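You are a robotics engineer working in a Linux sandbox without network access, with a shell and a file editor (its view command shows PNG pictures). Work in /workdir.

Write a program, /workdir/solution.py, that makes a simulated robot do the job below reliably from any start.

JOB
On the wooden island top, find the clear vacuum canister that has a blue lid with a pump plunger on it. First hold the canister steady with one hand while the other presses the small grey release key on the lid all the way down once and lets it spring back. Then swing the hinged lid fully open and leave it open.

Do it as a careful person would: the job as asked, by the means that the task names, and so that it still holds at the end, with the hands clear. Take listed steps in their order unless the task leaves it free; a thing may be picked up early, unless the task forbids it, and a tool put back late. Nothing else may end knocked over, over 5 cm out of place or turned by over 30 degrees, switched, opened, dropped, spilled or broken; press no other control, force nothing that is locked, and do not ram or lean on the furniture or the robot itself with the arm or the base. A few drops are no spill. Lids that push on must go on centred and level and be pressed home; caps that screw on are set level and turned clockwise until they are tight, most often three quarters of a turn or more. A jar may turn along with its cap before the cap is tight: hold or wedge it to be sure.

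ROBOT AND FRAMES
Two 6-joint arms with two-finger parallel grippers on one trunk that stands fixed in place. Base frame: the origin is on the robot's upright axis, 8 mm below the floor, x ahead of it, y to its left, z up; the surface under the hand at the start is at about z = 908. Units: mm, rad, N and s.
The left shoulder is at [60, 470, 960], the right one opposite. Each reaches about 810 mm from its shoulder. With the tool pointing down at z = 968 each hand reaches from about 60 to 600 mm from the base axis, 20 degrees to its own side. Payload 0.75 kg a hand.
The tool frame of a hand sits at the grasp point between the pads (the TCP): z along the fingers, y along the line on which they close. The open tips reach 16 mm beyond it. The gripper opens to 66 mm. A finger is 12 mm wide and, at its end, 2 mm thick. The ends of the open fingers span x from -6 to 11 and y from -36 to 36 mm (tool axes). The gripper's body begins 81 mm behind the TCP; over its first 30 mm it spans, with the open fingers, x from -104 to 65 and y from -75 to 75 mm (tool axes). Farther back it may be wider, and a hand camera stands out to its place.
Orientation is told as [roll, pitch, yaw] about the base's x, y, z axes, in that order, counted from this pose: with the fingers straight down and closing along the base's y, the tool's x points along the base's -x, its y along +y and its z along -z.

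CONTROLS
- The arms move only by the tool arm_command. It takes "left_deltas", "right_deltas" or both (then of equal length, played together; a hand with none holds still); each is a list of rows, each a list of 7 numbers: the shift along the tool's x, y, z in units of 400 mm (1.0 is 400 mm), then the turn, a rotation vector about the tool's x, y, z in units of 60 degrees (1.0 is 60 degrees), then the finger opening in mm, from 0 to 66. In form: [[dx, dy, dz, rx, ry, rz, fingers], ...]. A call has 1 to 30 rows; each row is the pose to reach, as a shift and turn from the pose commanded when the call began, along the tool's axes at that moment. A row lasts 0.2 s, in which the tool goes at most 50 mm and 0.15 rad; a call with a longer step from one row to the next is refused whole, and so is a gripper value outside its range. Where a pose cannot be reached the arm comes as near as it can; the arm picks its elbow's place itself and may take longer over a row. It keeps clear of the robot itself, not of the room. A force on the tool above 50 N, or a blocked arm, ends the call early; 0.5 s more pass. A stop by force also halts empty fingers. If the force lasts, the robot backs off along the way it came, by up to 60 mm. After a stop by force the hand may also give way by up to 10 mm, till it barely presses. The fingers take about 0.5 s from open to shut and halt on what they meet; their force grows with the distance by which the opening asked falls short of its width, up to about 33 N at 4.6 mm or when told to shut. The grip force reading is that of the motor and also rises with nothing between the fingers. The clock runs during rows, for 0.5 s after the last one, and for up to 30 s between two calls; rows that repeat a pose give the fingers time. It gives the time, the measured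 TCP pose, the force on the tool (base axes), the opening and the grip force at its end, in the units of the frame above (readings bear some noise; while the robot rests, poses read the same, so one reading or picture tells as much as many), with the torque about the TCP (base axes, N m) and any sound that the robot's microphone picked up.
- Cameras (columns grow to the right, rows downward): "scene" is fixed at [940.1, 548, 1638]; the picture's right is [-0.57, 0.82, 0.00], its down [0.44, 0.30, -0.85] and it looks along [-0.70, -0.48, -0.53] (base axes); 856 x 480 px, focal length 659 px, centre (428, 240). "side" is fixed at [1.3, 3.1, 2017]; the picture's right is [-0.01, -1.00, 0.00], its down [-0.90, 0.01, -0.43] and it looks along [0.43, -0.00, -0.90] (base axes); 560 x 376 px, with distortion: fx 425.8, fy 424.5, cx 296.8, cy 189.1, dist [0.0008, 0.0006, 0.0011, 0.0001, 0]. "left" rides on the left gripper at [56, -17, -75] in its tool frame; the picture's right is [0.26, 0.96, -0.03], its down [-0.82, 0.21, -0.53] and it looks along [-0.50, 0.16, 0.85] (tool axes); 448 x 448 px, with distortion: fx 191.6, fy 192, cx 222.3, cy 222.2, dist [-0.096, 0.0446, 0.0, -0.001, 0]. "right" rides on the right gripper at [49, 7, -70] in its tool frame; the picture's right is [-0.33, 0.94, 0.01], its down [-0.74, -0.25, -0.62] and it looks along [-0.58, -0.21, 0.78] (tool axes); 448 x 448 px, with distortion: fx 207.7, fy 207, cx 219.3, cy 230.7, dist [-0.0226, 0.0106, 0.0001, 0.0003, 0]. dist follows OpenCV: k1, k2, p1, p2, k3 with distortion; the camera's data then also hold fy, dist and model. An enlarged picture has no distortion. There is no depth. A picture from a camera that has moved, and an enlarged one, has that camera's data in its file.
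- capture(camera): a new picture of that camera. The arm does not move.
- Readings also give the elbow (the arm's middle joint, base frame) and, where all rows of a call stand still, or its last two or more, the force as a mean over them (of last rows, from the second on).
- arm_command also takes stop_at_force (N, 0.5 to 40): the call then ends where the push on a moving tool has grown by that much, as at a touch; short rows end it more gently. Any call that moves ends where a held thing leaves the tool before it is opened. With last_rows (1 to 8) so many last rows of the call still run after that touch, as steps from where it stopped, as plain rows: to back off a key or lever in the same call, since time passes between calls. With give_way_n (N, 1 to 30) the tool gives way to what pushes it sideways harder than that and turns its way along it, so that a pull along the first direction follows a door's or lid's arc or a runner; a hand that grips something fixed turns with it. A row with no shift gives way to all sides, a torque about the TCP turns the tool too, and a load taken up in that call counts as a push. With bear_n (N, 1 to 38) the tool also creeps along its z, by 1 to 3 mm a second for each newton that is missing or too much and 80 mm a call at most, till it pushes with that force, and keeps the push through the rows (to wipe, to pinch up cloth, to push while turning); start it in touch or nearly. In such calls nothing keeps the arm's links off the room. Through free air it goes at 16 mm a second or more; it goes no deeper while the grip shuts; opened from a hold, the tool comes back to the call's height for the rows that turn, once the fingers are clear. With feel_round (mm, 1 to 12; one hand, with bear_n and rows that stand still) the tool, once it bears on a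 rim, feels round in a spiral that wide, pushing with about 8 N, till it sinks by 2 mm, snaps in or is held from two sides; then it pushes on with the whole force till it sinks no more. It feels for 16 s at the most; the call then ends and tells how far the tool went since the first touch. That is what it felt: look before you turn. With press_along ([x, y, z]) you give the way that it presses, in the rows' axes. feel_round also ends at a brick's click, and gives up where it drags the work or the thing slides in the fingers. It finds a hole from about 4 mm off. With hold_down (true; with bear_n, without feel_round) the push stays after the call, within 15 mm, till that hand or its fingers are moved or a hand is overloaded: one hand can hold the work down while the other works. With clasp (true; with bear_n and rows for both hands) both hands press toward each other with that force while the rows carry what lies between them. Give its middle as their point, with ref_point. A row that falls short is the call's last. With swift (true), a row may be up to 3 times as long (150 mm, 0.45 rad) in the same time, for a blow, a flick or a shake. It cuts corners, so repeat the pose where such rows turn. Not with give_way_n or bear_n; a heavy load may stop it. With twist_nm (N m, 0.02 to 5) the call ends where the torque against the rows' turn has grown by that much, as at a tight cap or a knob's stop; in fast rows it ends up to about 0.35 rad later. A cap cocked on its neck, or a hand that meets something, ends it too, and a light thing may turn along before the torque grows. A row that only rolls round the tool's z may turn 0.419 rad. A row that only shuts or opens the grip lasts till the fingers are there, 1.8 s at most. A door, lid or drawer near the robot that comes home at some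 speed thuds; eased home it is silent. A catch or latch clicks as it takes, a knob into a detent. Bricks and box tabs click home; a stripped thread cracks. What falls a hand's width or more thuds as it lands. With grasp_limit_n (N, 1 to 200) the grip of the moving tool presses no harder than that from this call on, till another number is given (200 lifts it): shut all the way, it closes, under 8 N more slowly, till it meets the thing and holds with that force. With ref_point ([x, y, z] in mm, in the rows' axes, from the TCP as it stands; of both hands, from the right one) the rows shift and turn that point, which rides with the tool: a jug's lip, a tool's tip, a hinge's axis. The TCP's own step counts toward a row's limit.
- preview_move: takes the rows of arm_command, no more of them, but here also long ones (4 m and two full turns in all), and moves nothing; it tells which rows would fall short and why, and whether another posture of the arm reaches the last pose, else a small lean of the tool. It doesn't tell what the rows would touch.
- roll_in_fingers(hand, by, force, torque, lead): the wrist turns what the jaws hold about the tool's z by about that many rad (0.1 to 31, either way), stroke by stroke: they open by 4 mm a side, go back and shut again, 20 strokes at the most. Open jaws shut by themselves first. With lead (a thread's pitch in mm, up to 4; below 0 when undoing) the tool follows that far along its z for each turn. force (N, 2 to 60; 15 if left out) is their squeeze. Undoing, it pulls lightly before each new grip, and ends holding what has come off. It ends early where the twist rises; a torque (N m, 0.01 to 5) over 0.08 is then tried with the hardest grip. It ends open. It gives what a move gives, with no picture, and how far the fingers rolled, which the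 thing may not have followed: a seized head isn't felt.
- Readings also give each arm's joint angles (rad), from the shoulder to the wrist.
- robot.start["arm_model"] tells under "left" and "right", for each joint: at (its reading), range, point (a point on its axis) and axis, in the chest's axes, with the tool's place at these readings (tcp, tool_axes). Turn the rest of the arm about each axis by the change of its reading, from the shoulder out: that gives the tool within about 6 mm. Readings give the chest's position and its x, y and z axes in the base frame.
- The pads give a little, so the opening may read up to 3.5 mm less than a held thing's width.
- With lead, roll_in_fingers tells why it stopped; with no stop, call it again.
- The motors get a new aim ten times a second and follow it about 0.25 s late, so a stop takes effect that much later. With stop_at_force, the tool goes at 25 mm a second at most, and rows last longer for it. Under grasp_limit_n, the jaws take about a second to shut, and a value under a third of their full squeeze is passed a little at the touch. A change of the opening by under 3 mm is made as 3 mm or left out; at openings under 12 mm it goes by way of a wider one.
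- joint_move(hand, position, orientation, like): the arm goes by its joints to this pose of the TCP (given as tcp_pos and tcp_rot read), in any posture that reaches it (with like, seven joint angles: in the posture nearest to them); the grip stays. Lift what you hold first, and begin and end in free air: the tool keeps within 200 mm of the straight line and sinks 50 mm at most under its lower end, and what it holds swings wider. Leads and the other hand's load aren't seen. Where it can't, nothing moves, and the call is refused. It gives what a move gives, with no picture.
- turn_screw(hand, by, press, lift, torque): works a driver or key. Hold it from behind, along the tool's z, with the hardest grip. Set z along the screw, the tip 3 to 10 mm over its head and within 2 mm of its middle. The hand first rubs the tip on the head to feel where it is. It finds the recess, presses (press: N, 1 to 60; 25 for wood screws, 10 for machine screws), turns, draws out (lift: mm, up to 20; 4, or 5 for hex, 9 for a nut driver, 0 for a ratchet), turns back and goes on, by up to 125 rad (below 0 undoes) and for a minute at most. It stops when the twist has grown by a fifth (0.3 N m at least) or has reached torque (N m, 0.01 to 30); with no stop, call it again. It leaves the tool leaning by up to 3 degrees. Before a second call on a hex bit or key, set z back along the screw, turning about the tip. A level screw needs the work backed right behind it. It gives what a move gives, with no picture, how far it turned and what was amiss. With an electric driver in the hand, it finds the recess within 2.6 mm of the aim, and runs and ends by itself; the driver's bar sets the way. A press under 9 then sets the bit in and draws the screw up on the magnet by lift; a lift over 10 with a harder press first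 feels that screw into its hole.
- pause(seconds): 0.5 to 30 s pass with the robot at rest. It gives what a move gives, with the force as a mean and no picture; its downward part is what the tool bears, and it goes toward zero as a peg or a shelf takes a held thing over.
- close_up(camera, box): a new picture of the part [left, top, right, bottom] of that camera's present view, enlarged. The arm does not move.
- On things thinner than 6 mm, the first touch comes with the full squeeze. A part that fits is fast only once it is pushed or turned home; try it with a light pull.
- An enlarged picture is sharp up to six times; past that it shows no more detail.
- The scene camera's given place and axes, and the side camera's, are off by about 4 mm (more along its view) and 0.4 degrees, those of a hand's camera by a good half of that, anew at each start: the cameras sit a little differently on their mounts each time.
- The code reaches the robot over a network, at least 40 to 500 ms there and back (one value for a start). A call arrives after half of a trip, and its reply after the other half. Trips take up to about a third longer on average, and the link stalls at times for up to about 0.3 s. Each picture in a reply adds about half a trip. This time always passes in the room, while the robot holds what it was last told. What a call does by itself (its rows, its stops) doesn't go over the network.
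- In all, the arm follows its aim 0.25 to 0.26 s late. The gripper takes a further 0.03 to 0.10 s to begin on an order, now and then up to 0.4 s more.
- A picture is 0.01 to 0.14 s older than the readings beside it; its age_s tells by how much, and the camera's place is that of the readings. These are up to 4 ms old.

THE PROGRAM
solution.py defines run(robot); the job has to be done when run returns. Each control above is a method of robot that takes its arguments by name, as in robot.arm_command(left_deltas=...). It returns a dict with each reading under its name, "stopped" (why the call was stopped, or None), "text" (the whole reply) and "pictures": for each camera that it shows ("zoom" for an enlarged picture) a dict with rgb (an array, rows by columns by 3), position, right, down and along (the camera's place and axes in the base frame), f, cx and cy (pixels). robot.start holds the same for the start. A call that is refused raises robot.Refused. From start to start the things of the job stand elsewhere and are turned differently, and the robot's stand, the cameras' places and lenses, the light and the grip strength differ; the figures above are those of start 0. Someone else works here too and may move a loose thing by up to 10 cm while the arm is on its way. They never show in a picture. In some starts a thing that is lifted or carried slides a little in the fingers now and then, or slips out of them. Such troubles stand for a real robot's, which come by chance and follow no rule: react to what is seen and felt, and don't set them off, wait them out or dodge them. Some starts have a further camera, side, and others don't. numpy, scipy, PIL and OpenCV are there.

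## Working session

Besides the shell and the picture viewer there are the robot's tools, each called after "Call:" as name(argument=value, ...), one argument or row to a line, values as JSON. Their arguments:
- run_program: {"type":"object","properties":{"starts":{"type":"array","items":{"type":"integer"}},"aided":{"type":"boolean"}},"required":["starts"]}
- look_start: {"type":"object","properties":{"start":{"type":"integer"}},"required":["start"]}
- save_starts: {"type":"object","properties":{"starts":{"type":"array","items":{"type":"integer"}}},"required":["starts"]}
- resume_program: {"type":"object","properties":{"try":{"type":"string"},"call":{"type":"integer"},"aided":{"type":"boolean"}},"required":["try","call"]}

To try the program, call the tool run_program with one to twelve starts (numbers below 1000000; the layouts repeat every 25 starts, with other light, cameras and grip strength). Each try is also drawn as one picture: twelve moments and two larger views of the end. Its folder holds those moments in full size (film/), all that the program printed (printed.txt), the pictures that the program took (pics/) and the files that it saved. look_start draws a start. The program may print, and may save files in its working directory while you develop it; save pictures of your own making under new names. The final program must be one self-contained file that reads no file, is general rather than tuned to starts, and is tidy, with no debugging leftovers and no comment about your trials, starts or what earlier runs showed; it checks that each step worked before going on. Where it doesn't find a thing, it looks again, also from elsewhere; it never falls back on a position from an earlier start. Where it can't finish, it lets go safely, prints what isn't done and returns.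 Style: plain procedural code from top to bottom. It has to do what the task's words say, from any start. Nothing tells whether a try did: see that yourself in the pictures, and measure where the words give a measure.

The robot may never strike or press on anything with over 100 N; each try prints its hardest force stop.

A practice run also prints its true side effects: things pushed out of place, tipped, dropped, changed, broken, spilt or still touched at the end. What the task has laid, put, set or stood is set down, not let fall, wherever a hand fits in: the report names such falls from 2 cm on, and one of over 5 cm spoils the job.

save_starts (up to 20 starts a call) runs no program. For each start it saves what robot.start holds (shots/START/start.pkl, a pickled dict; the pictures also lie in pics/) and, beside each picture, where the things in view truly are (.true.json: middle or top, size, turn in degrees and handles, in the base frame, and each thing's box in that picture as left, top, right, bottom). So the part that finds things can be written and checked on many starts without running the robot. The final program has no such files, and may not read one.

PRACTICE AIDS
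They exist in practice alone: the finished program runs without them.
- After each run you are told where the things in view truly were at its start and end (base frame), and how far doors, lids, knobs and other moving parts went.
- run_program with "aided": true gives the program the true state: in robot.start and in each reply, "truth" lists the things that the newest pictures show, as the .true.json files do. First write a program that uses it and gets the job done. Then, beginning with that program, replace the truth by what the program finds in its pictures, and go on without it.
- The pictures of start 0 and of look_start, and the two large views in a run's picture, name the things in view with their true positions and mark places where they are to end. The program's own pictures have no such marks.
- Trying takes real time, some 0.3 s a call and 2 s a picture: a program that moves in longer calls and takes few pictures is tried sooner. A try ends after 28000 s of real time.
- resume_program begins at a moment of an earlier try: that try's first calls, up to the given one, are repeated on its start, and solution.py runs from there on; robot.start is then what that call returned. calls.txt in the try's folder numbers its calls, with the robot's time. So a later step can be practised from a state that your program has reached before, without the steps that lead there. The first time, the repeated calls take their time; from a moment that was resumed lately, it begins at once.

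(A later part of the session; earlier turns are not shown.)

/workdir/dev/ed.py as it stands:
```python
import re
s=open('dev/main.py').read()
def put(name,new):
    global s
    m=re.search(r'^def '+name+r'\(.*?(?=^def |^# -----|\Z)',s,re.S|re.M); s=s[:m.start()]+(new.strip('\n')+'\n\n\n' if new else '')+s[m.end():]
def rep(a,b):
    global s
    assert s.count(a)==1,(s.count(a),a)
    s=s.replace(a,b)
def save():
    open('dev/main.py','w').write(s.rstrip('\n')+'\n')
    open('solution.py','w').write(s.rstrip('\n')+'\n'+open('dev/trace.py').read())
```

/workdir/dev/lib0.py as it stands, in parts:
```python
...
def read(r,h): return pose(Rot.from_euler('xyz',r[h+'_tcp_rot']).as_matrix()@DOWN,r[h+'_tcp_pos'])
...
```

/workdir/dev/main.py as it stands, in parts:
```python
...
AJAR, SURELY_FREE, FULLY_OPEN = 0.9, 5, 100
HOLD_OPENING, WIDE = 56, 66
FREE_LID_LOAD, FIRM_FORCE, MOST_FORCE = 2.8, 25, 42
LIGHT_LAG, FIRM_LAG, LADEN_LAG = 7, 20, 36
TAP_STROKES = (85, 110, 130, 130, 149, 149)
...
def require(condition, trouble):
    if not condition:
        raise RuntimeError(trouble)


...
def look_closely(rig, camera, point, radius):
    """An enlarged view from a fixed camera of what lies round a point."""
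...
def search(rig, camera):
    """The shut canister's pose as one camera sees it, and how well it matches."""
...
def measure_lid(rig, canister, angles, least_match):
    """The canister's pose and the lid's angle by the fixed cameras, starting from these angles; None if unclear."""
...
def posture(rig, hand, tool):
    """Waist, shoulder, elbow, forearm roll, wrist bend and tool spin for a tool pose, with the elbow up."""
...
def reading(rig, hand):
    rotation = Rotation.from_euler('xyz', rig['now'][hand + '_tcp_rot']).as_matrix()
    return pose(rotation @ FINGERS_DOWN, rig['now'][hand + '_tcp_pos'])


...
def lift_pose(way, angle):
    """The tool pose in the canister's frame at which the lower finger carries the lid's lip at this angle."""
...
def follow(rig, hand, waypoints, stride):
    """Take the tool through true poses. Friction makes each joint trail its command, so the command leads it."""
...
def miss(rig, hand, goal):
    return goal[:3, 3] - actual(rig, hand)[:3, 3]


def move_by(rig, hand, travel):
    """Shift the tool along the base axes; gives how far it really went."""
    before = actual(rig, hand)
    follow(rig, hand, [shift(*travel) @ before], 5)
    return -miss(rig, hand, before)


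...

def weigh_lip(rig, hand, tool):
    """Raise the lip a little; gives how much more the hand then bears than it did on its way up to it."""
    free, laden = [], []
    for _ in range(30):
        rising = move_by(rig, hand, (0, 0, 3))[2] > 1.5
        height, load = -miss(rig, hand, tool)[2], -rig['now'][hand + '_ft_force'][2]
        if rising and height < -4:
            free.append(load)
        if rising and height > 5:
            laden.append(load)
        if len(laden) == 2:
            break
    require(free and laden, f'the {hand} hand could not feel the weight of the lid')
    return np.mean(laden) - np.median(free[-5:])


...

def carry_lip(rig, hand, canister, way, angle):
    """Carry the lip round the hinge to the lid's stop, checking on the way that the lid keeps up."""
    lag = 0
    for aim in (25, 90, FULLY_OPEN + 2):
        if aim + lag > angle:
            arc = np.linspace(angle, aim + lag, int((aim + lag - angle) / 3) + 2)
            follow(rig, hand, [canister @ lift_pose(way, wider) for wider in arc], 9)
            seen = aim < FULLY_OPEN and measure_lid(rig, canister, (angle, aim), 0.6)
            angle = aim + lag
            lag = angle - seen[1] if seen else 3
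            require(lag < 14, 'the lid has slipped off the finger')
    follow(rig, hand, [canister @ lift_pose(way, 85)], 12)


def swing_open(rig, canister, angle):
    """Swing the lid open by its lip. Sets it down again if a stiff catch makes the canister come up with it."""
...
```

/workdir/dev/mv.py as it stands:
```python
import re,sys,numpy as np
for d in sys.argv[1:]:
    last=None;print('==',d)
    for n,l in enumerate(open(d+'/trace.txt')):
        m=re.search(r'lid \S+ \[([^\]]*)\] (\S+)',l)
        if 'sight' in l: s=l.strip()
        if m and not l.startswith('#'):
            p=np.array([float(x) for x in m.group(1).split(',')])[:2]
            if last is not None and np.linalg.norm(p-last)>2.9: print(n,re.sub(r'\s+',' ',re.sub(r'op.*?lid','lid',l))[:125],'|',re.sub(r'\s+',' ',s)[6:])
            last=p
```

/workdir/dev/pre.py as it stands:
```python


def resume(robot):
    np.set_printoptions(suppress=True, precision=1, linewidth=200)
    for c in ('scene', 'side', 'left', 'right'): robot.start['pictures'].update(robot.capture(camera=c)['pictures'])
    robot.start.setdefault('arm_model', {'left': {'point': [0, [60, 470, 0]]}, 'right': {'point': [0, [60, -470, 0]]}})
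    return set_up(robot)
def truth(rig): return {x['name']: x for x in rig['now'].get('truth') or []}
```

```bash
cd /workdir && grep  "##\|sight\| tap_li\|carry_" runs/042_start107/trace.txt | cut -c1-190; grep -m32 "weigh_" runs/042_start107/trace.txt | cut -c1-150
```

```text
## spot (array([ 461.3, -112.3,  903.3]), 153.3) [0.94, 0.64] 
## measure_lid [(array([ 462.3, -111.1,  901.9]), 153.3), 0.34] [0.97, 0.69] 
## plan_release [1.89, 'right', (array([16.5, 63.5, 83.5]), -0.0), 'left', (array([ 55.4, -41.4, 114.7]), -44.0)] [0.97, 0.69] 
  sight right 4 0.86 E [-2.4 -5.3 14. ] [-1.8  2.5  5.3]
  sight right 5 0.85 E [ 2.  -8.3 10.2] [-2.1  1.6  5.5]
  sight left 6 0.89 E [ -8.2 -13.2  10.7] [-3.1 -0.8  6.6]
  sight left 7 0.84 E [-11.9 -15.    8.2] [-3.  -0.8  7.2]
## measure_lid [(array([ 462.5, -111. ,  901.7]), 153.3), 0.36] [0.97, 0.68] ('true', -0.0, [470.0, -106.0, 935.0], 154.0, 0)
## plan_lift [3.2, 'left', (20, 15, -30, 0, 15, 0)] [0.97, 0.68] ('true', -0.0, [470.0, -106.0, 935.0], 154.0, 0)
  sight left 10 0.85 E [-22.6 -17.9 -10.2] [-4.9  1.2  6.1]
  sight left 11 0.78 E [-25.9 -17.4 -10.1] [-5.5  2.6  6. ]
## weigh_lip 4.3 [0.85, 0.78] ('true', 0.0, [466.0, -110.0, 939.0], 156.0, 4)
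## measure_lid [(array([ 463.4, -109.7,  901.6]), 154.6), 0.38] [0.97, 0.68] ('true', -0.0, [470.0, -105.0, 935.0], 155.0, 0)
## plan_tap [2.88, (array([ 20.8, -68.7, 111.6]), 13.6), 'left'] [0.97, 0.68] ('true', -0.0, [470.0, -105.0, 935.0], 155.0, 0)
  sight left 14 0.85 E [-16.1 -15.   -9.9] [-5.7 -0.1  4.7]
  sight left 15 0.79 E [-21.  -15.5 -13.3] [-5.1  0.1  5.1]
181.2 l tap_li 2 [ 20.  -70.6  34.1] [ 19.9 -42.5  93.8] F [-10   7  -4] op 66.0 0.1 key -0.0 lid -0.0 [470.0, -105.0, 935.0] 155.0 0  
182.3 l tap_li 2 [ 21.8 -70.8  79.1] [ 26.4 -42.9 138.7] F [-7  6 -4] op 66.0 0.0 key -0.0 lid 0.0 [470.0, -106.0, 938.0] 155.0 3  
## measure_lid [(array([ 466.7, -108.6,  901.2]), 153.1), 0.42] [0.97, 0.67] ('true', -0.0, [473.0, -104.0, 935.0], 153.0, 0)
## plan_tap [3.32, (array([ 20.8, -68.7, 111.6]), 13.6), 'left'] [0.97, 0.67] ('true', -0.0, [473.0, -104.0, 935.0], 153.0, 0)
  sight left 18 0.86 E [-16.3 -15.1 -10.5] [-5.9 -0.5  4.5]
  sight left 19 0.8 E [-19.3 -16.2 -14.8] [-5.   0.3  5. ]
230.8 l tap_li 2 [ 20.3 -69.6  34.2] [ 20.1 -41.3  93.8] F [-12   7  -2] op 66.0 0.1 key -0.0 lid -0.0 [473.0, -104.0, 935.0] 153.0 0  
232.1 l tap_li 2 [ 22.8 -72.1  78.4] [ 27.3 -43.9 137.9] F [-10   8  -1] op 66.0 0.0 key -0.0 lid 0.0 [474.0, -98.0, 939.0] 154.0 4  
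## measure_lid [(array([ 470.9, -103.9,  901.5]), 151.7), 0.41] [0.97, 0.66] ('true', -0.0, [478.0, -99.0, 935.0], 152.0, 0)
## plan_tap [3.67, (array([ 25. , -69.2, 111.8]), 27.6), 'left'] [0.97, 0.66] ('true', -0.0, [478.0, -99.0, 935.0], 152.0, 0)
  sight left 22 0.85 E [-18.  -14.7  -7.7] [-4.9  0.6  6.1]
  sight left 23 0.82 E [-21.5 -16.8 -10.6] [-4.5  2.   6.4]
272.9 l tap_li 2 [ 19.6 -70.6  36.1] [ 19.3 -42.8  96. ] F [-4  4 -4] op 66.0 0.1 key -0.0 lid -0.0 [478.0, -99.0, 935.0] 152.0 0  
274.1 l tap_li 2 [ 18.9 -66.4  84.2] [ 23.1 -38.8 144. ] F [-16  12  -2] op 66.0 0.0 key -0.0 lid 5.3 [478.0, -99.0, 935.0] 152.0 0  
## measure_lid [(array([ 470.2, -104.3,  902.2]), 151.9), 2.97] [0.97, 0.77] ('true', 2.6, [478.0, -99.0, 935.0], 152.0, 0)
## plan_lift [3.22, 'left', (20, 15, -30, 0, 15, 0)] [0.97, 0.77] ('true', 2.6, [478.0, -99.0, 935.0], 152.0, 0)
  sight left 26 0.8 E [-23.9 -18.5  -9. ] [-5.6  1.   5.9]
  sight left 27 0.83 E [-25.7 -19.9 -11.4] [-5.3  2.6  5.7]
## weigh_lip 2.35 [0.8, 0.83] ('true', 7.5, [478.0, -99.0, 935.0], 152.0, 0)
337.0 l carry_<swing_ 7 [ 20.4 -60.7 136.9] [ 20.6 -47.4 201.5] F [  0   1 -11] op 66.0 0.1 key -0.0 lid 25.0 [478.0, -99.0, 935.0] 152.0 0  
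## measure_lid [(array([480.6, -95.4, 903.6]), 151.9), 24.85] [0.86, 0.93] ('true', 25.0, [478.0, -99.0, 935.0], 152.0, 0)
343.6 l carry_<swing_ 24 [ 23.3  60.4 228.4] [ 24.9  61.4 294.4] F [-17  20  -4] op 66.0 0.1 key -0.0 lid 90.5 [478.0, -99.0, 935.0] 152.0 0  
## measure_lid [(array([ 469.3, -105.5,  903.1]), 151.8), 90.46] [0.88, 0.53] ('true', 90.5, [478.0, -99.0, 935.0], 152.0, 0)
346.7 l carry_<swing_ 7 [ 17.4  80.8 204.9] [ 17.6  81.  270.7] F [-17  25  -2] op 65.8 0.0 key -0.0 lid 100.0 [476.0, -100.0, 935.0] 153.0 0  
348.1 l carry_<swing_ 3 [ 19.5  58.1 186.1] [ 17.9  60.8 252. ] F [ 22 -23   0] op 66.0 0.1 key -0.0 lid 100.0 [476.0, -100.0, 935.0] 153.0 0  
## measure_lid [(array([480.1, -94.7, 906.1]), 153.0), 99.95] [0.75, 0.98] ('true', 100.0, [476.0, -100.0, 935.0], 153.0, 0)
110.4 l weigh_<swing_ 1 [ 20.4 -67.9  54.5] [ 20.2 -50.8 118.2] F [ 0  6 -5] op 66.0 0.0 key -0.0 lid -0.0 [468.0, -109.0, 935.0] 154.0 0  
111.5 l weigh_<swing_ 1 [ 20.3 -67.8  54.5] [ 19.5 -50.8 118.3] F [-3  9 -8] op 66.0 0.0 key -0.0 lid -0.0 [468.0, -109.0, 935.0] 154.0 0  
112.5 l weigh_<swing_ 1 [ 20.7 -67.6  54.5] [ 19.8 -50.5 118.3] F [-1  6 -8] op 66.0 0.2 key -0.0 lid -0.0 [468.0, -109.0, 935.0] 154.0 0  
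113.5 l weigh_<swing_ 1 [ 20.9 -67.4  54.6] [ 19.6 -50.3 118.3] F [ -1   6 -10] op 66.0 0.0 key -0.0 lid -0.0 [468.0, -109.0, 935.0] 154.0 0  
114.4 l weigh_<swing_ 1 [ 21.  -67.3  54.6] [ 19.5 -50.  118.2] F [  0   7 -10] op 66.0 0.1 key -0.0 lid -0.0 [468.0, -109.0, 935.0] 154.0 0  
115.4 l weigh_<swing_ 1 [ 21.2 -67.2  55.7] [ 19.7 -49.8 119.3] F [  1   3 -12] op 66.0 0.0 key -0.0 lid -0.0 [468.0, -109.0, 935.0] 154.0 0  
116.4 l weigh_<swing_ 1 [ 21.  -67.1  56.3] [ 19.3 -49.5 119.9] F [  3   3 -12] op 66.0 0.0 key -0.0 lid -0.0 [468.0, -109.0, 935.0] 154.0 0  
117.3 l weigh_<swing_ 1 [ 21.2 -66.7  59.2] [ 19.5 -49.2 122.9] F [  2   5 -11] op 66.0 0.2 key -0.0 lid -0.0 [468.0, -109.0, 935.0] 154.0 0  
118.4 l weigh_<swing_ 1 [ 21.9 -66.2  63.2] [ 20.3 -48.6 126.7] F [  2   2 -11] op 66.0 0.1 key -0.0 lid -0.0 [468.0, -109.0, 935.0] 155.0 0  
119.3 l weigh_<swing_ 1 [ 21.9 -66.1  65.2] [ 20.1 -48.5 128.8] F [  0   4 -12] op 66.0 0.1 key -0.0 lid -0.0 [468.0, -109.0, 935.0] 155.0 0  
120.3 l weigh_<swing_ 1 [ 22.2 -65.7  69.3] [ 20.5 -48.2 132.9] F [  4   2 -12] op 66.0 0.1 key -0.0 lid -0.0 [468.0, -109.0, 935.0] 155.0 0  
121.3 l weigh_<swing_ 1 [ 21.6 -65.3  72. ] [ 19.9 -47.7 135.6] F [ -1   4 -13] op 66.0 0.0 key -0.0 lid -0.0 [467.0, -110.0, 935.0] 155.0 0  
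122.3 l weigh_<swing_ 1 [ 22.  -65.1  75.8] [ 20.4 -47.7 139.4] F [  0   4 -12] op 66.0 0.1 key -0.0 lid -0.0 [467.0, -110.0, 935.0] 155.0 0  
123.3 l weigh_<swing_ 1 [ 22.2 -64.9  76.2] [ 20.2 -47.4 139.7] F [ -1   3 -13] op 66.0 0.5 key -0.0 lid 0.0 [467.0, -110.0, 935.0] 155.0 0  
124.3 l weigh_<swing_ 1 [ 22.4 -63.8  78. ] [ 19.9 -46.3 141.5] F [ -1   4 -13] op 66.0 0.1 key -0.0 lid 0.0 [467.0, -110.0, 935.0] 155.0 1  
125.3 l weigh_<swing_ 1 [ 22.6 -63.8  78.1] [ 19.9 -46.2 141.7] F [  2   1 -14] op 66.0 0.0 key -0.0 lid 0.0 [467.0, -110.0, 936.0] 155.0 1  
126.5 l weigh_<swing_ 1 [ 22.7 -63.5  78.7] [ 19.9 -46.  142.3] F [  3   0 -15] op 66.0 0.5 key -0.0 lid 0.0 [467.0, -110.0, 936.0] 155.0 1  
127.5 l weigh_<swing_ 1 [ 23.8 -62.3  81.5] [ 21.  -44.9 145.1] F [  2  -2 -15] op 66.0 0.2 key -0.0 lid 0.0 [466.0, -110.0, 937.0] 155.0 2  
128.5 l weigh_<swing_ 1 [ 25.  -61.3  84. ] [ 22.1 -43.8 147.6] F [  2  -2 -16] op 66.0 0.0 key -0.0 lid 0.0 [466.0, -110.0, 938.0] 156.0 3  
129.7 l weigh_<swing_ 1 [ 25.8 -60.7  86.4] [ 22.9 -43.1 149.9] F [  1   0 -16] op 66.0 0.1 key -0.0 lid 0.0 [466.0, -110.0, 939.0] 156.0 4  
## weigh_lip 4.3 [0.85, 0.78] ('true', 0.0, [466.0, -110.0, 939.0], 156.0, 4)
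317.9 l weigh_<swing_ 2 [ 19.1 -69.1  61.4] [ 19.2 -52.2 125.2] F [-10   8  -3] op 66.0 0.0 key -0.0 lid 2.6 [478.0, -99.0, 935.0] 152.0 0  
318.9 l weigh_<swing_ 1 [ 19.3 -69.1  60.9] [ 19.3 -52.1 124.7] F [-7  4 -5] op 66.0 0.0 key -0.0 lid 2.6 [478.0, -99.0, 935.0] 152.0 0  
319.9 l weigh_<swing_ 1 [ 19.8 -69.   60.6] [ 19.3 -52.  124.4] F [-6  5 -6] op 66.0 0.1 key -0.0 lid 2.6 [478.0, -99.0, 935.0] 152.0 0  
320.9 l weigh_<swing_ 1 [ 19.7 -68.9  61.2] [ 19.  -51.8 124.9] F [-6  3 -7] op 66.0 0.0 key -0.0 lid 2.6 [478.0, -99.0, 935.0] 152.0 0  
321.9 l weigh_<swing_ 1 [ 19.1 -68.8  62.2] [ 18.2 -51.9 126. ] F [-4  4 -7] op 66.0 0.0 key -0.0 lid 2.6 [478.0, -99.0, 935.0] 152.0 0  
322.9 l weigh_<swing_ 1 [ 19.3 -68.9  62. ] [ 18.1 -51.9 125.7] F [-2  4 -9] op 66.0 0.1 key -0.0 lid 2.6 [478.0, -99.0, 935.0] 152.0 0  
323.9 l weigh_<swing_ 1 [ 19.2 -68.6  62.9] [ 17.9 -51.6 126.6] F [-1  2 -9] op 66.0 0.2 key -0.0 lid 2.6 [478.0, -99.0, 935.0] 152.0 0  
324.9 l weigh_<swing_ 1 [ 19.7 -68.5  66.8] [ 18.5 -51.4 130.6] F [ -1   1 -10] op 66.0 0.0 key -0.0 lid 2.6 [478.0, -99.0, 935.0] 152.0 0  
325.9 l weigh_<swing_ 1 [ 20.1 -68.7  70.6] [ 19.  -51.6 134.4] F [-2  1 -9] op 66.0 0.1 key -0.0 lid 2.6 [478.0, -99.0, 935.0] 152.0 0  
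326.9 l weigh_<swing_ 1 [ 20.1 -68.4  73.6] [ 18.9 -51.3 137.4] F [-2  1 -9] op 66.0 0.1 key -0.0 lid 2.6 [478.0, -99.0, 935.0] 152.0 0  
327.8 l weigh_<swing_ 1 [ 20.  -68.4  76. ] [ 18.8 -51.4 139.7] F [ -1   1 -10] op 66.0 0.0 key -0.0 lid 2.6 [478.0, -99.0, 935.0] 152.0 0  
```

```bash
cd /workdir && sed -n '66,125p' runs/041_start107/calls.txt | tr '\n' ';' | sed 's/ s arm_command//g'; echo; ls runs/041_start107/film; python3 - <<'E'
import glob,re,numpy as np
out=[]
for f in sorted(glob.glob('runs/02[5-9]_*/trace.txt')+glob.glob('runs/0[34]*_*/trace.txt')):
    for l in open(f):
        m=re.search(r'carry_<swing_ (\d+) \[\s*(\S+)\s+(\S+)\s+(\S+)\s*\].* lid (\S+)',l)
        if m and int(m[1])>15: out.append((round(np.hypot(float(m[3])-66.5,float(m[4])-86)),m[5]))
print(sorted(out))
W=[]
for f in sorted(glob.glob('runs/02[0-9]_*/trace.txt')+glob.glob('runs/0[34]*_*/trace.txt')):
    for l in open(f):
        m=re.search(r"## weigh_lip (\S+).*'true', (\S+),",l)
        if m and m[2]!='None': W.append((float(m[1]),float(m[2])))
print('free',sorted(w for w,a in W if a>1));print('latched',sorted(w for w,a in W if a<=1))
E
```

```text
66 95.7;67 96.0 s capture;68 97.9;69 98.9;70 99.9;71 101.1;72 102.3;73 103.3;74 104.5;75 105.7;76 106.7;77 107.6;78 108.6;79 109.6;80 110.6;81 111.6;82 112.6;83 113.6;84 114.6;85 115.6;86 116.6;87 117.6;88 118.5;89 119.5;90 120.6;91 121.6;92 122.6;93 123.6;94 124.6;95 125.6;96 126.6;97 127.6;98 128.6;99 129.6;100 130.6;101 131.6;102 132.5;103 133.5;104 134.5;105 135.7;106 137.7;107 143.4;108 143.8 s close_up;109 144.3 s close_up;110 150.4;111 151.4;112 151.7 s capture;113 154.9;114 155.2 s capture;115 156.4;116 157.4;117 158.6;118 159.8;119 161.0;120 162.0;121 163.2;122 164.2;123 165.1;124 166.1;125 167.1;
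00_0s.png
01_15s.png
02_42s.png
03_58s.png
04_75s.png
05_96s.png
06_119s.png
07_143s.png
08_170s.png
09_206s.png
10_261s.png
11_302s.png
[(121, '92.1'), (121, '93.1'), (125, '90.5'), (125, '91.5'), (125, '92.8'), (125, '93.7'), (126, '92.0'), (126, '94.2'), (127, '88.3'), (127, '89.1'), (127, '96.6'), (128, '89.9'), (129, '92.9'), (130, '88.0'), (130, '88.4'), (130, '88.4'), (130, '89.3'), (130, '91.3'), (130, '92.2'), (131, '90.4'), (132, '-0.0'), (132, '90.3'), (132, '94.6'), (133, '90.8'), (133, '92.8'), (135, '93.3'), (136, '68.4'), (136, '88.0'), (136, '88.3'), (136, '90.2'), (136, '92.0'), (136, '95.5'), (137, '92.9'), (138, '89.9'), (141, '89.6'), (143, '90.5'), (144, '89.0')]
free [-0.15, -0.15, 0.0, 0.05, 0.3, 0.4, 0.45, 0.5, 0.65, 0.65, 0.7, 0.7, 0.7, 0.75, 0.75, 0.9, 0.95, 1.0, 1.05, 1.1, 1.15, 1.25, 1.3, 1.35, 1.4, 1.45, 1.45, 1.5, 1.75, 2.35, 3.9]
latched [4.3, 4.65, 5.2, 5.35, 5.45, 5.5, 5.65, 5.7, 5.75, 5.8, 5.9, 5.95, 6.0, 6.0, 6.05, 6.1, 6.1, 6.2, 6.35, 6.35, 6.4, 6.4, 6.45, 6.45, 6.5, 6.6, 6.6, 6.6, 6.65, 6.65, 6.75, 6.85, 7.05, 7.15, 7.15, 7.2, 7.25, 7.3, 7.55, 7.65, 7.7, 10.6]
```

View /workdir/runs/041_start107/film.png

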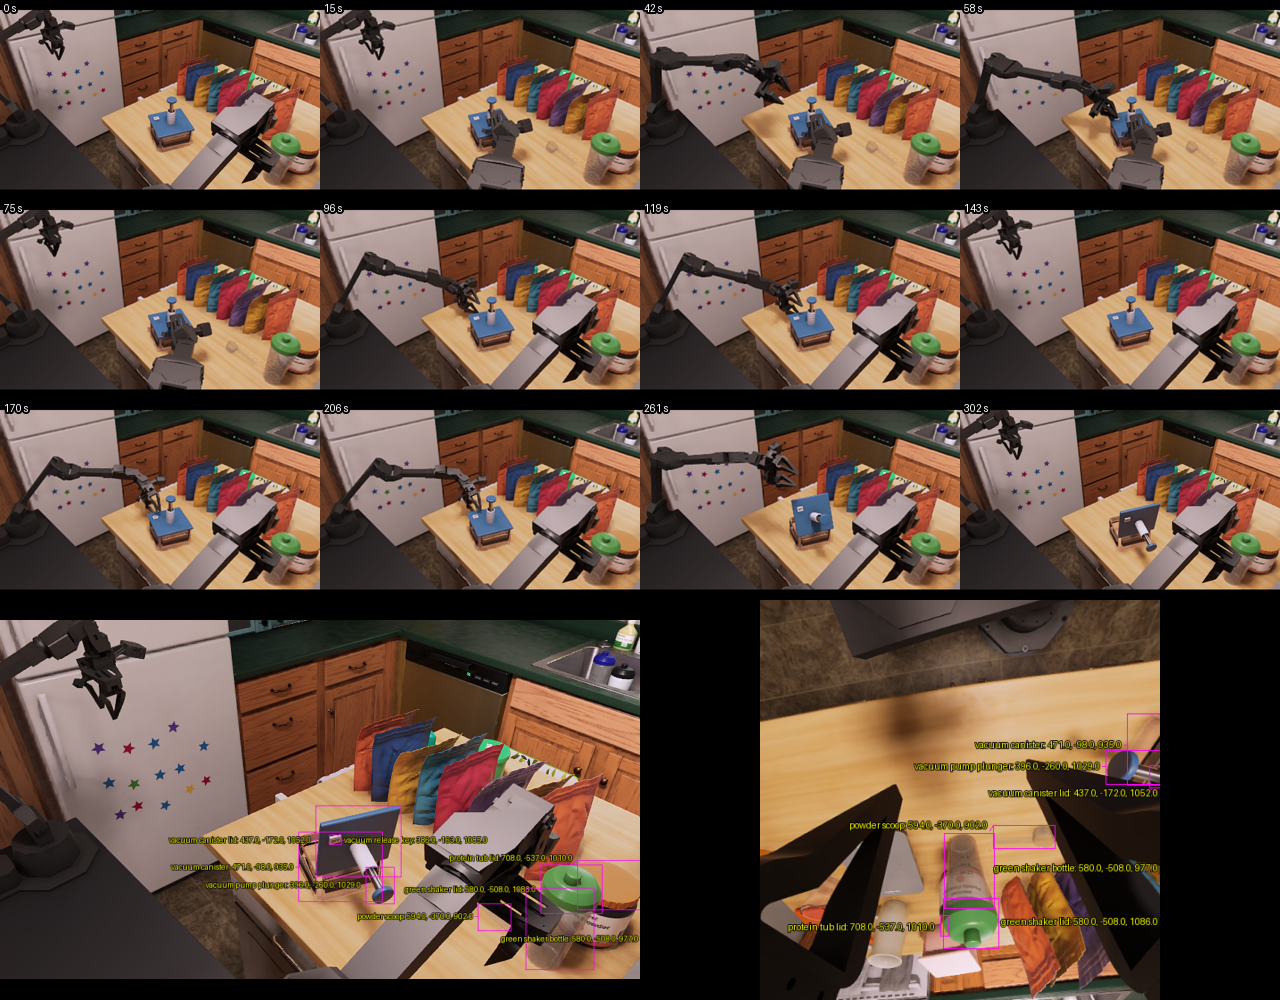

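```bash
cd /workdir && cat dev/main.py dev/pre.py > solution.py && cat >> solution.py <<'E'
def run(robot):
    print({k: v for k, v in robot.start.items() if k.startswith('left')})
    rig = resume(robot)
    for t in robot.capture(camera='scene')['truth']:
        if 'vacuum c' in t['name']: print({k: t.get(k) for k in ('name','centre','yaw','tilt','now')})
    c = [t for t in robot.capture(camera='scene')['truth'] if t['name']=='vacuum canister'][0]
    for cam in ('scene', 'side'): look_closely(rig, cam, np.array(c['centre']) + [0, 60, 50], 130)
    print(posture(rig, 'left', reading(rig, 'left')))
E
```

```text
(no output)
```

Call:
resume_program(
  try="041_start107",
  call=103,
  aided=true,
)

```text
start 107: the program ran to its end; ended at 137 s after 8 calls; force stops 0; side effects: vacuum box lid is still touched; vacuum box lid was not taken as far as it goes; picture: runs/043_start107/film.png
truly, at the start (base frame, mm): vacuum canister middle [470.0, -106.0, 935.0], turned 154.0 degrees; vacuum release key middle [443.0, -48.0, 990.0], slid to -0.0 (shut 0.0, open 3.0); vacuum canister lid middle [472.0, -101.0, 983.0], turned to -0.0 degrees (shut 0.0, open 100.0); green shaker lid middle [580.0, -508.0, 1086.0], turned -96.0 degrees; green shaker bottle middle [580.0, -508.0, 977.0], turned -96.0 degrees; powder scoop middle [594.0, -370.0, 902.0], turned -91.0 degrees; vacuum pump plunger middle [470.0, -106.0, 1082.0], slid to -0.0 (shut 0.0, open 40.0); protein tub lid middle [708.0, -537.0, 1010.0], turned -96.0 degrees
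truly, at the end (base frame, mm): vacuum canister middle [470.0, -106.0, 938.0], turned 153.0 degrees; vacuum release key middle [442.0, -50.0, 995.0], slid to -0.0 (shut 0.0, open 3.0); vacuum canister lid middle [472.0, -103.0, 986.0], turned to 0.0 degrees (shut 0.0, open 100.0); vacuum pump plunger middle [467.0, -113.0, 1085.0], slid to -0.0 (shut 0.0, open 40.0); island left drawer middle [485.0, -131.0, 752.0], slid to 0.0 (shut 0.0, open 300.0); green shaker lid middle [580.0, -508.0, 1086.0], turned -96.0 degrees; peach electrolytes pouch middle [801.0, -63.0, 994.0], turned 166.0 degrees; green shaker bottle middle [580.0, -508.0, 977.0], turned -96.0 degrees; berry collagen pouch middle [816.0, 9.0, 997.0], turned 168.0 degrees; vanilla protein pouch middle [813.0, -129.0, 1001.0], turned 166.0 degrees; powder scoop middle [594.0, -370.0, 902.0], turned -91.0 degrees; whey protein pouch middle [820.0, 76.0, 997.0], turned 172.0 degrees; daily greens pouch middle [801.0, -194.0, 999.0], turned 166.0 degrees; cocoa protein pouch middle [797.0, -269.0, 1000.0], turned 166.0 degrees; protein tub lid middle [708.0, -537.0, 1010.0], turned -96.0 degrees; coffee protein pouch middle [800.0, -334.0, 995.0], turned 166.0 degrees
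truly, parts that move: vacuum release key slides from 0 (shut) to 3 (open) mm: -0 at the start, -0 to 3 on the way, -0 at the end; vacuum canister lid turns from 0 (shut) to 100 (open) degrees: -0 at the start, -0 to -0 on the way, 0 at the end; vacuum pump plunger slides from 0 (shut) to 40 (open) mm: -0 at the start, -0 to -0 on the way, -0 at the end; island left drawer slides from 0 (shut) to 300 (open) mm: 0 at the start, 0 to 0 on the way, 0 at the end
{'left_tcp_pos': [499.0, -16.5, 1030.7], 'left_tcp_rot': [-1.37, 0.025, 0.098], 'left_ft_force': [12.0, -8.8, -22.4], 'left_wrist_torque': [-0.36, 0.21, -0.31], 'left_opening': 66.0, 'left_gripper_force': 0.2, 'left_joint angles': [0.606, 0.641, 0.0, 1.25, 1.583, 0.85, -0.227], 'left_elbow': [246.9, 341.2, 1164.9], "left joints allow a turn about the tool's z of": [2.793, -3.142]}
{'name': 'vacuum canister', 'centre': [470.0, -106.0, 938.0], 'yaw': 153.0, 'tilt': 3, 'now': None}
{'name': 'vacuum canister lid', 'centre': [472.0, -103.0, 986.0], 'yaw': None, 'tilt': None, 'now': 0.0}
[-34.7  42.1  60.4 -90.7  48.6  13. ]
```

```bash
cd /workdir && cat > /tmp/e.py <<'E'
exec(open('dev/ed.py').read())
put('weigh_lip','''
def weigh_lip(rig, hand, tool):
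    """Raise the lip a little; gives how much more the hand then bears than on its way up, or infinity if it sticks."""
    free, laden = [], []
    for _ in range(30):
        rising = move_by(rig, hand, (0, 0, 3))[2] > 1.5
        height, load = -miss(rig, hand, tool)[2], -rig['now'][hand + '_ft_force'][2]
        if rising and height < -4:
            free.append(load)
        if rising and height > 5:
            laden.append(load)
        if len(laden) == 2:
            break
    return np.mean(laden) - np.median(free[-5:]) if free and laden else np.inf
''')
put('carry_lip','''
def carry_lip(rig, hand, canister, way, angle):
    """Carry the lip round the hinge to the lid's stop in short legs, checking on the way that the lid keeps up."""
    lag = 0
    for aim in (25, 90, FULLY_OPEN + 1):
        if aim + lag > angle:
            arc = np.linspace(angle, aim + lag, int((aim + lag - angle) / 3) + 2)
            for leg in np.array_split(arc, len(arc) // 5 + 1):
                follow(rig, hand, [canister @ lift_pose(way, wider) for wider in leg], 9)
            seen = aim < FULLY_OPEN and measure_lid(rig, canister, (angle, aim), 0.6)
            angle = aim + lag
            lag = angle - seen[1] if seen else 3
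            require(lag < 14, 'the lid has slipped off the finger')
    follow(rig, hand, [canister @ lift_pose(way, 85)], 12)
''')
rep("LADEN_LAG = 7, 20, 36","LADEN_LAG = 7, 20, 70")
rep("MOST_FORCE = 2.8, 25, 42","MOST_FORCE = 3, 25, 42")
save()
E
python3 /tmp/e.py
```

```text
(no output)
```

Call:
run_program(
  starts=[102,104,107,111,112,113],
  aided=true,
)

```text
start 102: the program ran to its end; ended at 204 s after 186 calls; force stops 0; side effects: none; picture: runs/044_start102/film.png
truly, at the start (base frame, mm): vacuum canister middle [516.0, 55.0, 938.0], turned -121.0 degrees; vacuum release key middle [456.0, 33.0, 993.0], slid to -0.0 (shut 0.0, open 3.0); vacuum canister lid middle [511.0, 58.0, 986.0], turned to -0.0 degrees (shut 0.0, open 100.0); green shaker lid middle [621.0, -321.0, 1090.0], turned -85.0 degrees; green shaker bottle middle [621.0, -321.0, 981.0], turned -85.0 degrees; kitchen scale tare button middle [598.0, -579.0, 917.0], slid to -0.0 (shut 0.0, open 2.0)
truly, at the end (base frame, mm): vacuum canister middle [525.0, 50.0, 938.0], turned -125.0 degrees; vacuum release key middle [574.0, -45.0, 1088.0], slid to -0.0 (shut 0.0, open 3.0); vacuum canister lid middle [592.0, 4.0, 1056.0], turned to 99.8 degrees (shut 0.0, open 100.0); green shaker lid middle [621.0, -321.0, 1090.0], turned -85.0 degrees; kitchen scale tare button middle [598.0, -579.0, 917.0], slid to -0.0 (shut 0.0, open 2.0); green shaker bottle middle [621.0, -321.0, 981.0], turned -85.0 degrees
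truly, parts that move: vacuum release key slides from 0 (shut) to 3 (open) mm: -0 at the start, -0 to 3 on the way, -0 at the end; vacuum canister lid turns from 0 (shut) to 100 (open) degrees: -0 at the start, -0 to 100 on the way, 99.8 at the end; kitchen scale tare button slides from 0 (shut) to 2 (open) mm: -0 at the start, -0 to -0 on the way, -0 at the end; vacuum pump plunger slides from 0 (shut) to 40 (open) mm: -0 at the start, -0 to 6 on the way, 2.8 at the end; island left drawer slides from 0 (shut) to 300 (open) mm: 0 at the start, 0 to 0 on the way, 0 at the end
The lid is still in its catch, so its lip gets a tap.
Done: the key was pressed and the lid stands open by 99 degrees.

start 104: the program ran to its end; ended at 156 s after 105 calls; force stops 0; side effects: none; picture: runs/044_start104/film.png
truly, at the start (base frame, mm): vacuum canister middle [500.0, 36.0, 940.0], turned -174.0 degrees; vacuum release key middle [446.0, 71.0, 995.0], slid to -0.0 (shut 0.0, open 3.0); vacuum canister lid middle [499.0, 42.0, 988.0], turned to -0.0 degrees (shut 0.0, open 100.0); green shaker lid middle [660.0, -326.0, 1091.0], turned -84.0 degrees; green shaker bottle middle [660.0, -326.0, 982.0], turned -84.0 degrees; kitchen scale tare button middle [639.0, -584.0, 919.0], slid to -0.0 (shut 0.0, open 2.0)
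truly, at the end (base frame, mm): vacuum canister middle [500.0, 37.0, 940.0], turned -174.0 degrees; vacuum release key middle [460.0, -62.0, 1090.0], slid to -0.0 (shut 0.0, open 3.0); vacuum canister lid middle [508.0, -44.0, 1057.0], turned to 100.0 degrees (shut 0.0, open 100.0); green shaker lid middle [660.0, -326.0, 1091.0], turned -84.0 degrees; vacuum pump plunger middle [518.0, -141.0, 1034.0], slid to -0.0 (shut 0.0, open 40.0); green shaker bottle middle [660.0, -326.0, 982.0], turned -84.0 degrees; kitchen scale tare button middle [639.0, -584.0, 919.0], slid to -0.0 (shut 0.0, open 2.0)
truly, parts that move: vacuum release key slides from 0 (shut) to 3 (open) mm: -0 at the start, -0 to 3 on the way, -0 at the end; vacuum canister lid turns from 0 (shut) to 100 (open) degrees: -0 at the start, -0 to 100 on the way, 100 at the end; kitchen scale tare button slides from 0 (shut) to 2 (open) mm: -0 at the start, -0 to -0 on the way, -0 at the end; vacuum pump plunger slides from 0 (shut) to 40 (open) mm: -0 at the start, -0 to -0 on the way, -0 at the end; island left drawer slides from 0 (shut) to 300 (open) mm: 0 at the start, 0 to 0 on the way, 0 at the end
Done: the key was pressed and the lid stands open by 100 degrees.

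start 107: the program ran to its end; ended at 245 s after 180 calls; force stops 1, the hardest at 50 N; side effects: none; picture: runs/044_start107/film.png
truly, at the start (base frame, mm): vacuum canister middle [470.0, -106.0, 935.0], turned 154.0 degrees; vacuum release key middle [443.0, -48.0, 990.0], slid to -0.0 (shut 0.0, open 3.0); vacuum canister lid middle [472.0, -101.0, 983.0], turned to -0.0 degrees (shut 0.0, open 100.0); green shaker lid middle [580.0, -508.0, 1086.0], turned -96.0 degrees; green shaker bottle middle [580.0, -508.0, 977.0], turned -96.0 degrees; powder scoop middle [594.0, -370.0, 902.0], turned -91.0 degrees; vacuum pump plunger middle [470.0, -106.0, 1082.0], slid to -0.0 (shut 0.0, open 40.0); protein tub lid middle [708.0, -537.0, 1010.0], turned -96.0 degrees
truly, at the end (base frame, mm): vacuum canister middle [470.0, -102.0, 935.0], turned 154.0 degrees; vacuum release key middle [384.0, -166.0, 1085.0], slid to -0.0 (shut 0.0, open 3.0); vacuum canister lid middle [435.0, -176.0, 1052.0], turned to 100.0 degrees (shut 0.0, open 100.0); vacuum pump plunger middle [393.0, -263.0, 1029.0], slid to -0.0 (shut 0.0, open 40.0); green shaker lid middle [580.0, -508.0, 1086.0], turned -96.0 degrees; green shaker bottle middle [580.0, -508.0, 977.0], turned -96.0 degrees; powder scoop middle [594.0, -370.0, 902.0], turned -91.0 degrees; protein tub lid middle [708.0, -537.0, 1010.0], turned -96.0 degrees
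truly, parts that move: vacuum release key slides from 0 (shut) to 3 (open) mm: -0 at the start, -0 to 3 on the way, -0 at the end; vacuum canister lid turns from 0 (shut) to 100 (open) degrees: -0 at the start, -0 to 100 on the way, 100 at the end; vacuum pump plunger slides from 0 (shut) to 40 (open) mm: -0 at the start, -0 to -0 on the way, -0 at the end; island left drawer slides from 0 (shut) to 300 (open) mm: 0 at the start, 0 to 0 on the way, 0 at the end
This step did not work: stopped in row 1 (left hand): the force on the tool passed its limit at 50 N (the readings are from after the stop); the commanded pose is now the measured one
The lid is still in its catch, so its lip gets a tap.
Done: the key was pressed and the lid stands open by 100 degrees.

start 111: the program ran to its end; ended at 227 s after 211 calls; force stops 0; side effects: none; picture: runs/044_start111/film.png
truly, at the start (base frame, mm): vacuum canister middle [478.0, 18.0, 945.0], turned -55.0 degrees; vacuum release key middle [473.0, -46.0, 1000.0], slid to -0.0 (shut 0.0, open 3.0); vacuum canister lid middle [473.0, 14.0, 993.0], turned to -0.0 degrees (shut 0.0, open 100.0); kitchen scale tare button middle [608.0, -535.0, 924.0], slid to -0.0 (shut 0.0, open 2.0); green shaker lid middle [684.0, -288.0, 1096.0], turned -97.0 degrees
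truly, at the end (base frame, mm): vacuum canister middle [485.0, 23.0, 945.0], turned -66.0 degrees; vacuum release key middle [592.0, 15.0, 1095.0], slid to -0.0 (shut 0.0, open 3.0); vacuum canister lid middle [560.0, 56.0, 1062.0], turned to 100.0 degrees (shut 0.0, open 100.0); kitchen scale tare button middle [608.0, -535.0, 924.0], slid to -0.0 (shut 0.0, open 2.0); green shaker lid middle [684.0, -288.0, 1096.0], turned -97.0 degrees
truly, parts that move: vacuum release key slides from 0 (shut) to 3 (open) mm: -0 at the start, -0 to 3 on the way, -0 at the end; vacuum canister lid turns from 0 (shut) to 100 (open) degrees: -0 at the start, -0 to 100 on the way, 100 at the end; kitchen scale tare button slides from 0 (shut) to 2 (open) mm: -0 at the start, -0 to -0 on the way, -0 at the end; vacuum pump plunger slides from 0 (shut) to 40 (open) mm: -0 at the start, -0 to -0 on the way, -0 at the end; island left drawer slides from 0 (shut) to 300 (open) mm: 0 at the start, 0 to 0 on the way, 0 at the end
The lid is still in its catch, so its lip gets a tap.
Done: the key was pressed and the lid stands open by 100 degrees.

start 112: the program ran to its end; ended at 145 s after 109 calls; force stops 0; side effects: none; picture: runs/044_start112/film.png
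truly, at the start (base frame, mm): vacuum canister middle [475.0, -59.0, 940.0], turned 25.0 degrees; vacuum release key middle [537.0, -74.0, 995.0], slid to -0.0 (shut 0.0, open 3.0); vacuum canister lid middle [477.0, -64.0, 989.0], turned to -0.0 degrees (shut 0.0, open 100.0); green shaker lid middle [576.0, -529.0, 1092.0], turned -97.0 degrees; green shaker bottle middle [576.0, -529.0, 983.0], turned -97.0 degrees; powder scoop middle [590.0, -391.0, 908.0], turned -91.0 degrees; protein tub lid middle [703.0, -559.0, 1016.0], turned -97.0 degrees
truly, at the end (base frame, mm): vacuum canister middle [478.0, -56.0, 940.0], turned 23.0 degrees; vacuum release key middle [488.0, 51.0, 1090.0], slid to -0.0 (shut 0.0, open 3.0); vacuum canister lid middle [446.0, 20.0, 1058.0], turned to 100.0 degrees (shut 0.0, open 100.0); green shaker lid middle [576.0, -529.0, 1092.0], turned -97.0 degrees; green shaker bottle middle [576.0, -529.0, 983.0], turned -97.0 degrees; powder scoop middle [590.0, -391.0, 908.0], turned -91.0 degrees; vacuum pump plunger middle [409.0, 109.0, 1035.0], slid to -0.0 (shut 0.0, open 40.0); protein tub lid middle [703.0, -559.0, 1016.0], turned -97.0 degrees
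truly, parts that move: vacuum release key slides from 0 (shut) to 3 (open) mm: -0 at the start, -0 to 3 on the way, -0 at the end; vacuum canister lid turns from 0 (shut) to 100 (open) degrees: -0 at the start, -0 to 100 on the way, 100 at the end; kitchen scale tare button slides from 0 (shut) to 2 (open) mm: -0 at the start, -0 to -0 on the way, -0 at the end; vacuum pump plunger slides from 0 (shut) to 40 (open) mm: -0 at the start, -0 to -0 on the way, -0 at the end; island left drawer slides from 0 (shut) to 300 (open) mm: 0 at the start, 0 to 0 on the way, 0 at the end
Done: the key was pressed and the lid stands open by 100 degrees.

start 113: the program ran to its end; ended at 139 s after 115 calls; force stops 0; side effects: none; picture: runs/044_start113/film.png
truly, at the start (base frame, mm): vacuum canister middle [449.0, -8.0, 934.0], turned 11.0 degrees; vacuum release key middle [506.0, -38.0, 989.0], slid to -0.0 (shut 0.0, open 3.0); vacuum canister lid middle [451.0, -14.0, 982.0], turned to -0.0 degrees (shut 0.0, open 100.0); kitchen scale tare button middle [619.0, -448.0, 913.0], slid to -0.0 (shut 0.0, open 2.0)
truly, at the end (base frame, mm): vacuum canister middle [450.0, -8.0, 934.0], turned 11.0 degrees; vacuum release key middle [481.0, 94.0, 1084.0], slid to -0.0 (shut 0.0, open 3.0); vacuum canister lid middle [435.0, 72.0, 1052.0], turned to 99.9 degrees (shut 0.0, open 100.0); vacuum pump plunger middle [416.0, 167.0, 1029.0], slid to -0.0 (shut 0.0, open 40.0); kitchen scale tare button middle [619.0, -448.0, 913.0], slid to -0.0 (shut 0.0, open 2.0)
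truly, parts that move: vacuum release key slides from 0 (shut) to 3 (open) mm: -0 at the start, -0 to 3 on the way, -0 at the end; vacuum canister lid turns from 0 (shut) to 100 (open) degrees: -0 at the start, -0 to 99.9 on the way, 99.9 at the end; kitchen scale tare button slides from 0 (shut) to 2 (open) mm: -0 at the start, -0 to -0 on the way, -0 at the end; vacuum pump plunger slides from 0 (shut) to 40 (open) mm: -0 at the start, -0 to -0 on the way, -0 at the end; island left drawer slides from 0 (shut) to 300 (open) mm: 0 at the start, 0 to 0 on the way, 0 at the end; island right drawer slides from 0 (shut) to 300 (open) mm: 0 at the start, 0 to 0 on the way, 0 at the end
Done: the key was pressed and the lid stands open by 100 degrees.
```

```bash
cd /workdir && grep "carry_" runs/044_start102/trace.txt | cut -c1-170; echo; grep -B8 -A3 -m1 "stopped" runs/044_start107/trace.txt | cut -c1-200; grep "## plan" runs/044_start107/trace.txt | cut -c1-150; echo; python3 dev/mv.py runs/044_start111 | cut -c1-200; echo;  python3 dev/mv.py runs/044_start102 | cut -c1-200
```

```text
183.5 l carry_<swing_ 4 [ 20.4 -64.1 118.8] [ 20.4 -49.6 183.3] F [ -1  -1 -10] op 66.1 0.5 key -0.0 lid 17.2 [525.0, 51.0, 938.0] -124.0 0  
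184.7 l carry_<swing_ 3 [ 20.3 -58.2 135.7] [ 19.9 -45.2 200.5] F [ -3   0 -10] op 66.1 0.8 key -0.0 lid 24.8 [525.0, 51.0, 938.0] -124.0 0  
186.7 l carry_<swing_ 5 [ 19.5 -43.1 169.9] [ 19.  -33.1 235.3] F [-10  14  -4] op 66.1 0.6 key -0.0 lid 40.1 [525.0, 51.0, 938.0] -124.0 0  
188.2 l carry_<swing_ 5 [ 20.1 -16.  182.2] [ 20.4  -8.  247.4] F [-12  14  -2] op 65.7 0.7 key -0.0 lid 51.9 [525.0, 51.0, 938.0] -124.0 0  
189.8 l carry_<swing_ 5 [ 19.9  13.4 194.7] [ 19.7  19.4 260.2] F [-12  15  -1] op 65.7 0.0 key -0.0 lid 66.4 [525.0, 51.0, 938.0] -124.0 0  
191.2 l carry_<swing_ 4 [ 20.3  36.5 202.5] [ 20.3  40.3 268.1] F [-12  17  -3] op 65.7 0.0 key -0.0 lid 77.9 [525.0, 51.0, 938.0] -124.0 0  
192.6 l carry_<swing_ 4 [ 19.7  61.4 205.2] [ 19.8  62.8 270.9] F [-13  16  -2] op 65.7 0.0 key -0.0 lid 90.0 [525.0, 51.0, 938.0] -124.0 0  
194.2 l carry_<swing_ 3 [ 19.8  73.4 206.5] [ 19.6  74.3 272.2] F [-15  19  -2] op 65.7 0.2 key -0.0 lid 95.8 [525.0, 51.0, 938.0] -124.0 0 PLUNGER 
195.2 l carry_<swing_ 2 [ 20.5  84.2 206.1] [ 20.8  83.8 271.8] F [-17  18  -2] op 65.7 0.0 key -0.0 lid 100.0 [526.0, 50.0, 938.0] -124.0 0 PLUNGER 
196.4 l carry_<swing_ 3 [ 19.6  54.4 191.2] [ 20.2  58.2 256.8] F [ 14 -18   0] op 65.7 0.0 key -0.0 lid 99.8 [525.0, 50.0, 938.0] -125.0 0 PLUNGER 

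127.1 l weigh_<swing_ 1 [ 21.  -68.3  80. ] [ 16.5 -50.1 143.2] F [  5  -4 -19] op 66.0 0.3 key -0.0 lid 0.0 [470.0, -107.0, 936.0] 153.0 1  
128.1 l weigh_<swing_ 1 [ 21.2 -68.4  80. ] [ 16.4 -50.1 143.2] F [  8  -7 -19] op 66.0 0.4 key -0.0 lid 0.0 [470.0, -107.0, 936.0] 153.0 1  
129.1 l weigh_<swing_ 1 [ 21.3 -68.2  80.9] [ 16.3 -49.9 144.2] F [ 13  -9 -20] op 66.0 0.4 key -0.0 lid 0.0 [470.0, -107.0, 937.0] 153.0 2  
130.1 l weigh_<swing_ 1 [ 21.4 -68.2  81. ] [ 16.1 -49.8 144.2] F [  9  -8 -21] op 66.0 0.2 key -0.0 lid 0.0 [470.0, -107.0, 937.0] 153.0 2  
131.1 l weigh_<swing_ 1 [ 20.9 -68.   82.6] [ 15.5 -49.6 145.8] F [ 11  -9 -21] op 66.0 0.1 key -0.0 lid 0.0 [470.0, -106.0, 937.0] 153.0 2  
132.1 l weigh_<swing_ 1 [ 21.  -68.1  82.8] [ 15.3 -49.6 145.9] F [ 13  -9 -22] op 66.0 0.2 key -0.0 lid 0.0 [470.0, -106.0, 937.0] 153.0 2  
133.1 l weigh_<swing_ 1 [ 21.1 -68.   82.8] [ 15.2 -49.5 145.9] F [ 16 -11 -23] op 66.0 0.4 key -0.0 lid 0.0 [470.0, -106.0, 938.0] 153.0 3  
## weigh_lip inf [0.85, 0.78] ('true', 0.0, [470.0, -106.0, 938.0], 153.0, 3)
134.6 l lower<set_li 1 [ 22.8 -69.4  82.3] [ 17.  -50.7 145.3] F [1 0 0] op 66.0 0.6 key -0.0 lid 0.0 [470.0, -105.0, 937.0] 153.0 2  {'stopped': 'stopped in row 1 (left hand): the force on the tool p
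136.6 l clear_ 6 [  48.9 -121.6  132.8] [  42.3 -102.7  195.7] F [ 5 -4 -7] op 66.0 0.1 key -0.0 lid -0.0 [470.0, -102.0, 935.0] 154.0 0  {'stops so far': '1, the hardest at 50 N'}
142.2 l swing_<clear_ 24 [ 429.2 -476.4  242. ] [ 399.7 -417.4  243.8] F [12  0  9] op 66.0 0.0 key -0.0 lid -0.0 [470.0, -102.0, 935.0] 154.0 0  {'stops so far': '1, the hardest at 50 N'}
## measure_lid [(array([ 463.3, -107.1,  901.9]), 153.8), 0.35] [0.97, 0.72] ('true', -0.0, [470.0, -102.0, 935.0], 154.0, 0)
## plan_release [1.89, 'right', (array([16.5, 63.5, 83.5]), -0.0), 'left', (array([ 55.4, -41.4, 114.7]), -44.0)] [0.97, 0.69] 
## plan_lift [3.2, 'left', (20, 15, -30, 0, 15, 0)] [0.98, 0.69] ('true', -0.0, [470.0, -106.0, 935.0], 154.0, 0)
## plan_tap [4.01, (array([ 20.8, -68.7, 111.6]), 13.6), 'left'] [0.97, 0.72] ('true', -0.0, [470.0, -102.0, 935.0], 154.0, 0)
## plan_lift [5.05, 'left', (20, 15, -30, 0, 15, 0)] [0.96, 0.77] ('true', 2.6, [471.0, -102.0, 935.0], 154.0, 0)

== runs/044_start111
56 60.9 r ease_o<clear_ 6 [ 46.8 -32.9 97.5] F [-3 -1 10] lid -0.0 [477.0, 13.0, 945.0] -58.0 0  | right 7 0.85 E [ 8.6 7.7 17.5] [-2. -1.2 0.4]
202 219.6 l carry_<swing_ 4 [-42.6 99.1 203.3] [-43. 116.2 266.4] F [-13 10 -2] lid 100.0 [486.0, 22.0, 948.0] -65.0 3  | left 19 0.53 E [ 5.4 15. 7.6] [-3.7 2.3 5.2]

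== runs/044_start102
95 102.9 l lower<set_li 2 [-19.3 -70.3 91.6] [-18.6 -42.2 151. ] F [ 3 -7 2] lid -0.0 [525.0, 51.0, 938.0] -124.0 0  | left 11 0.89 E [11.7 13.4 -2.5] [-1.1 0.2 1.2]
```

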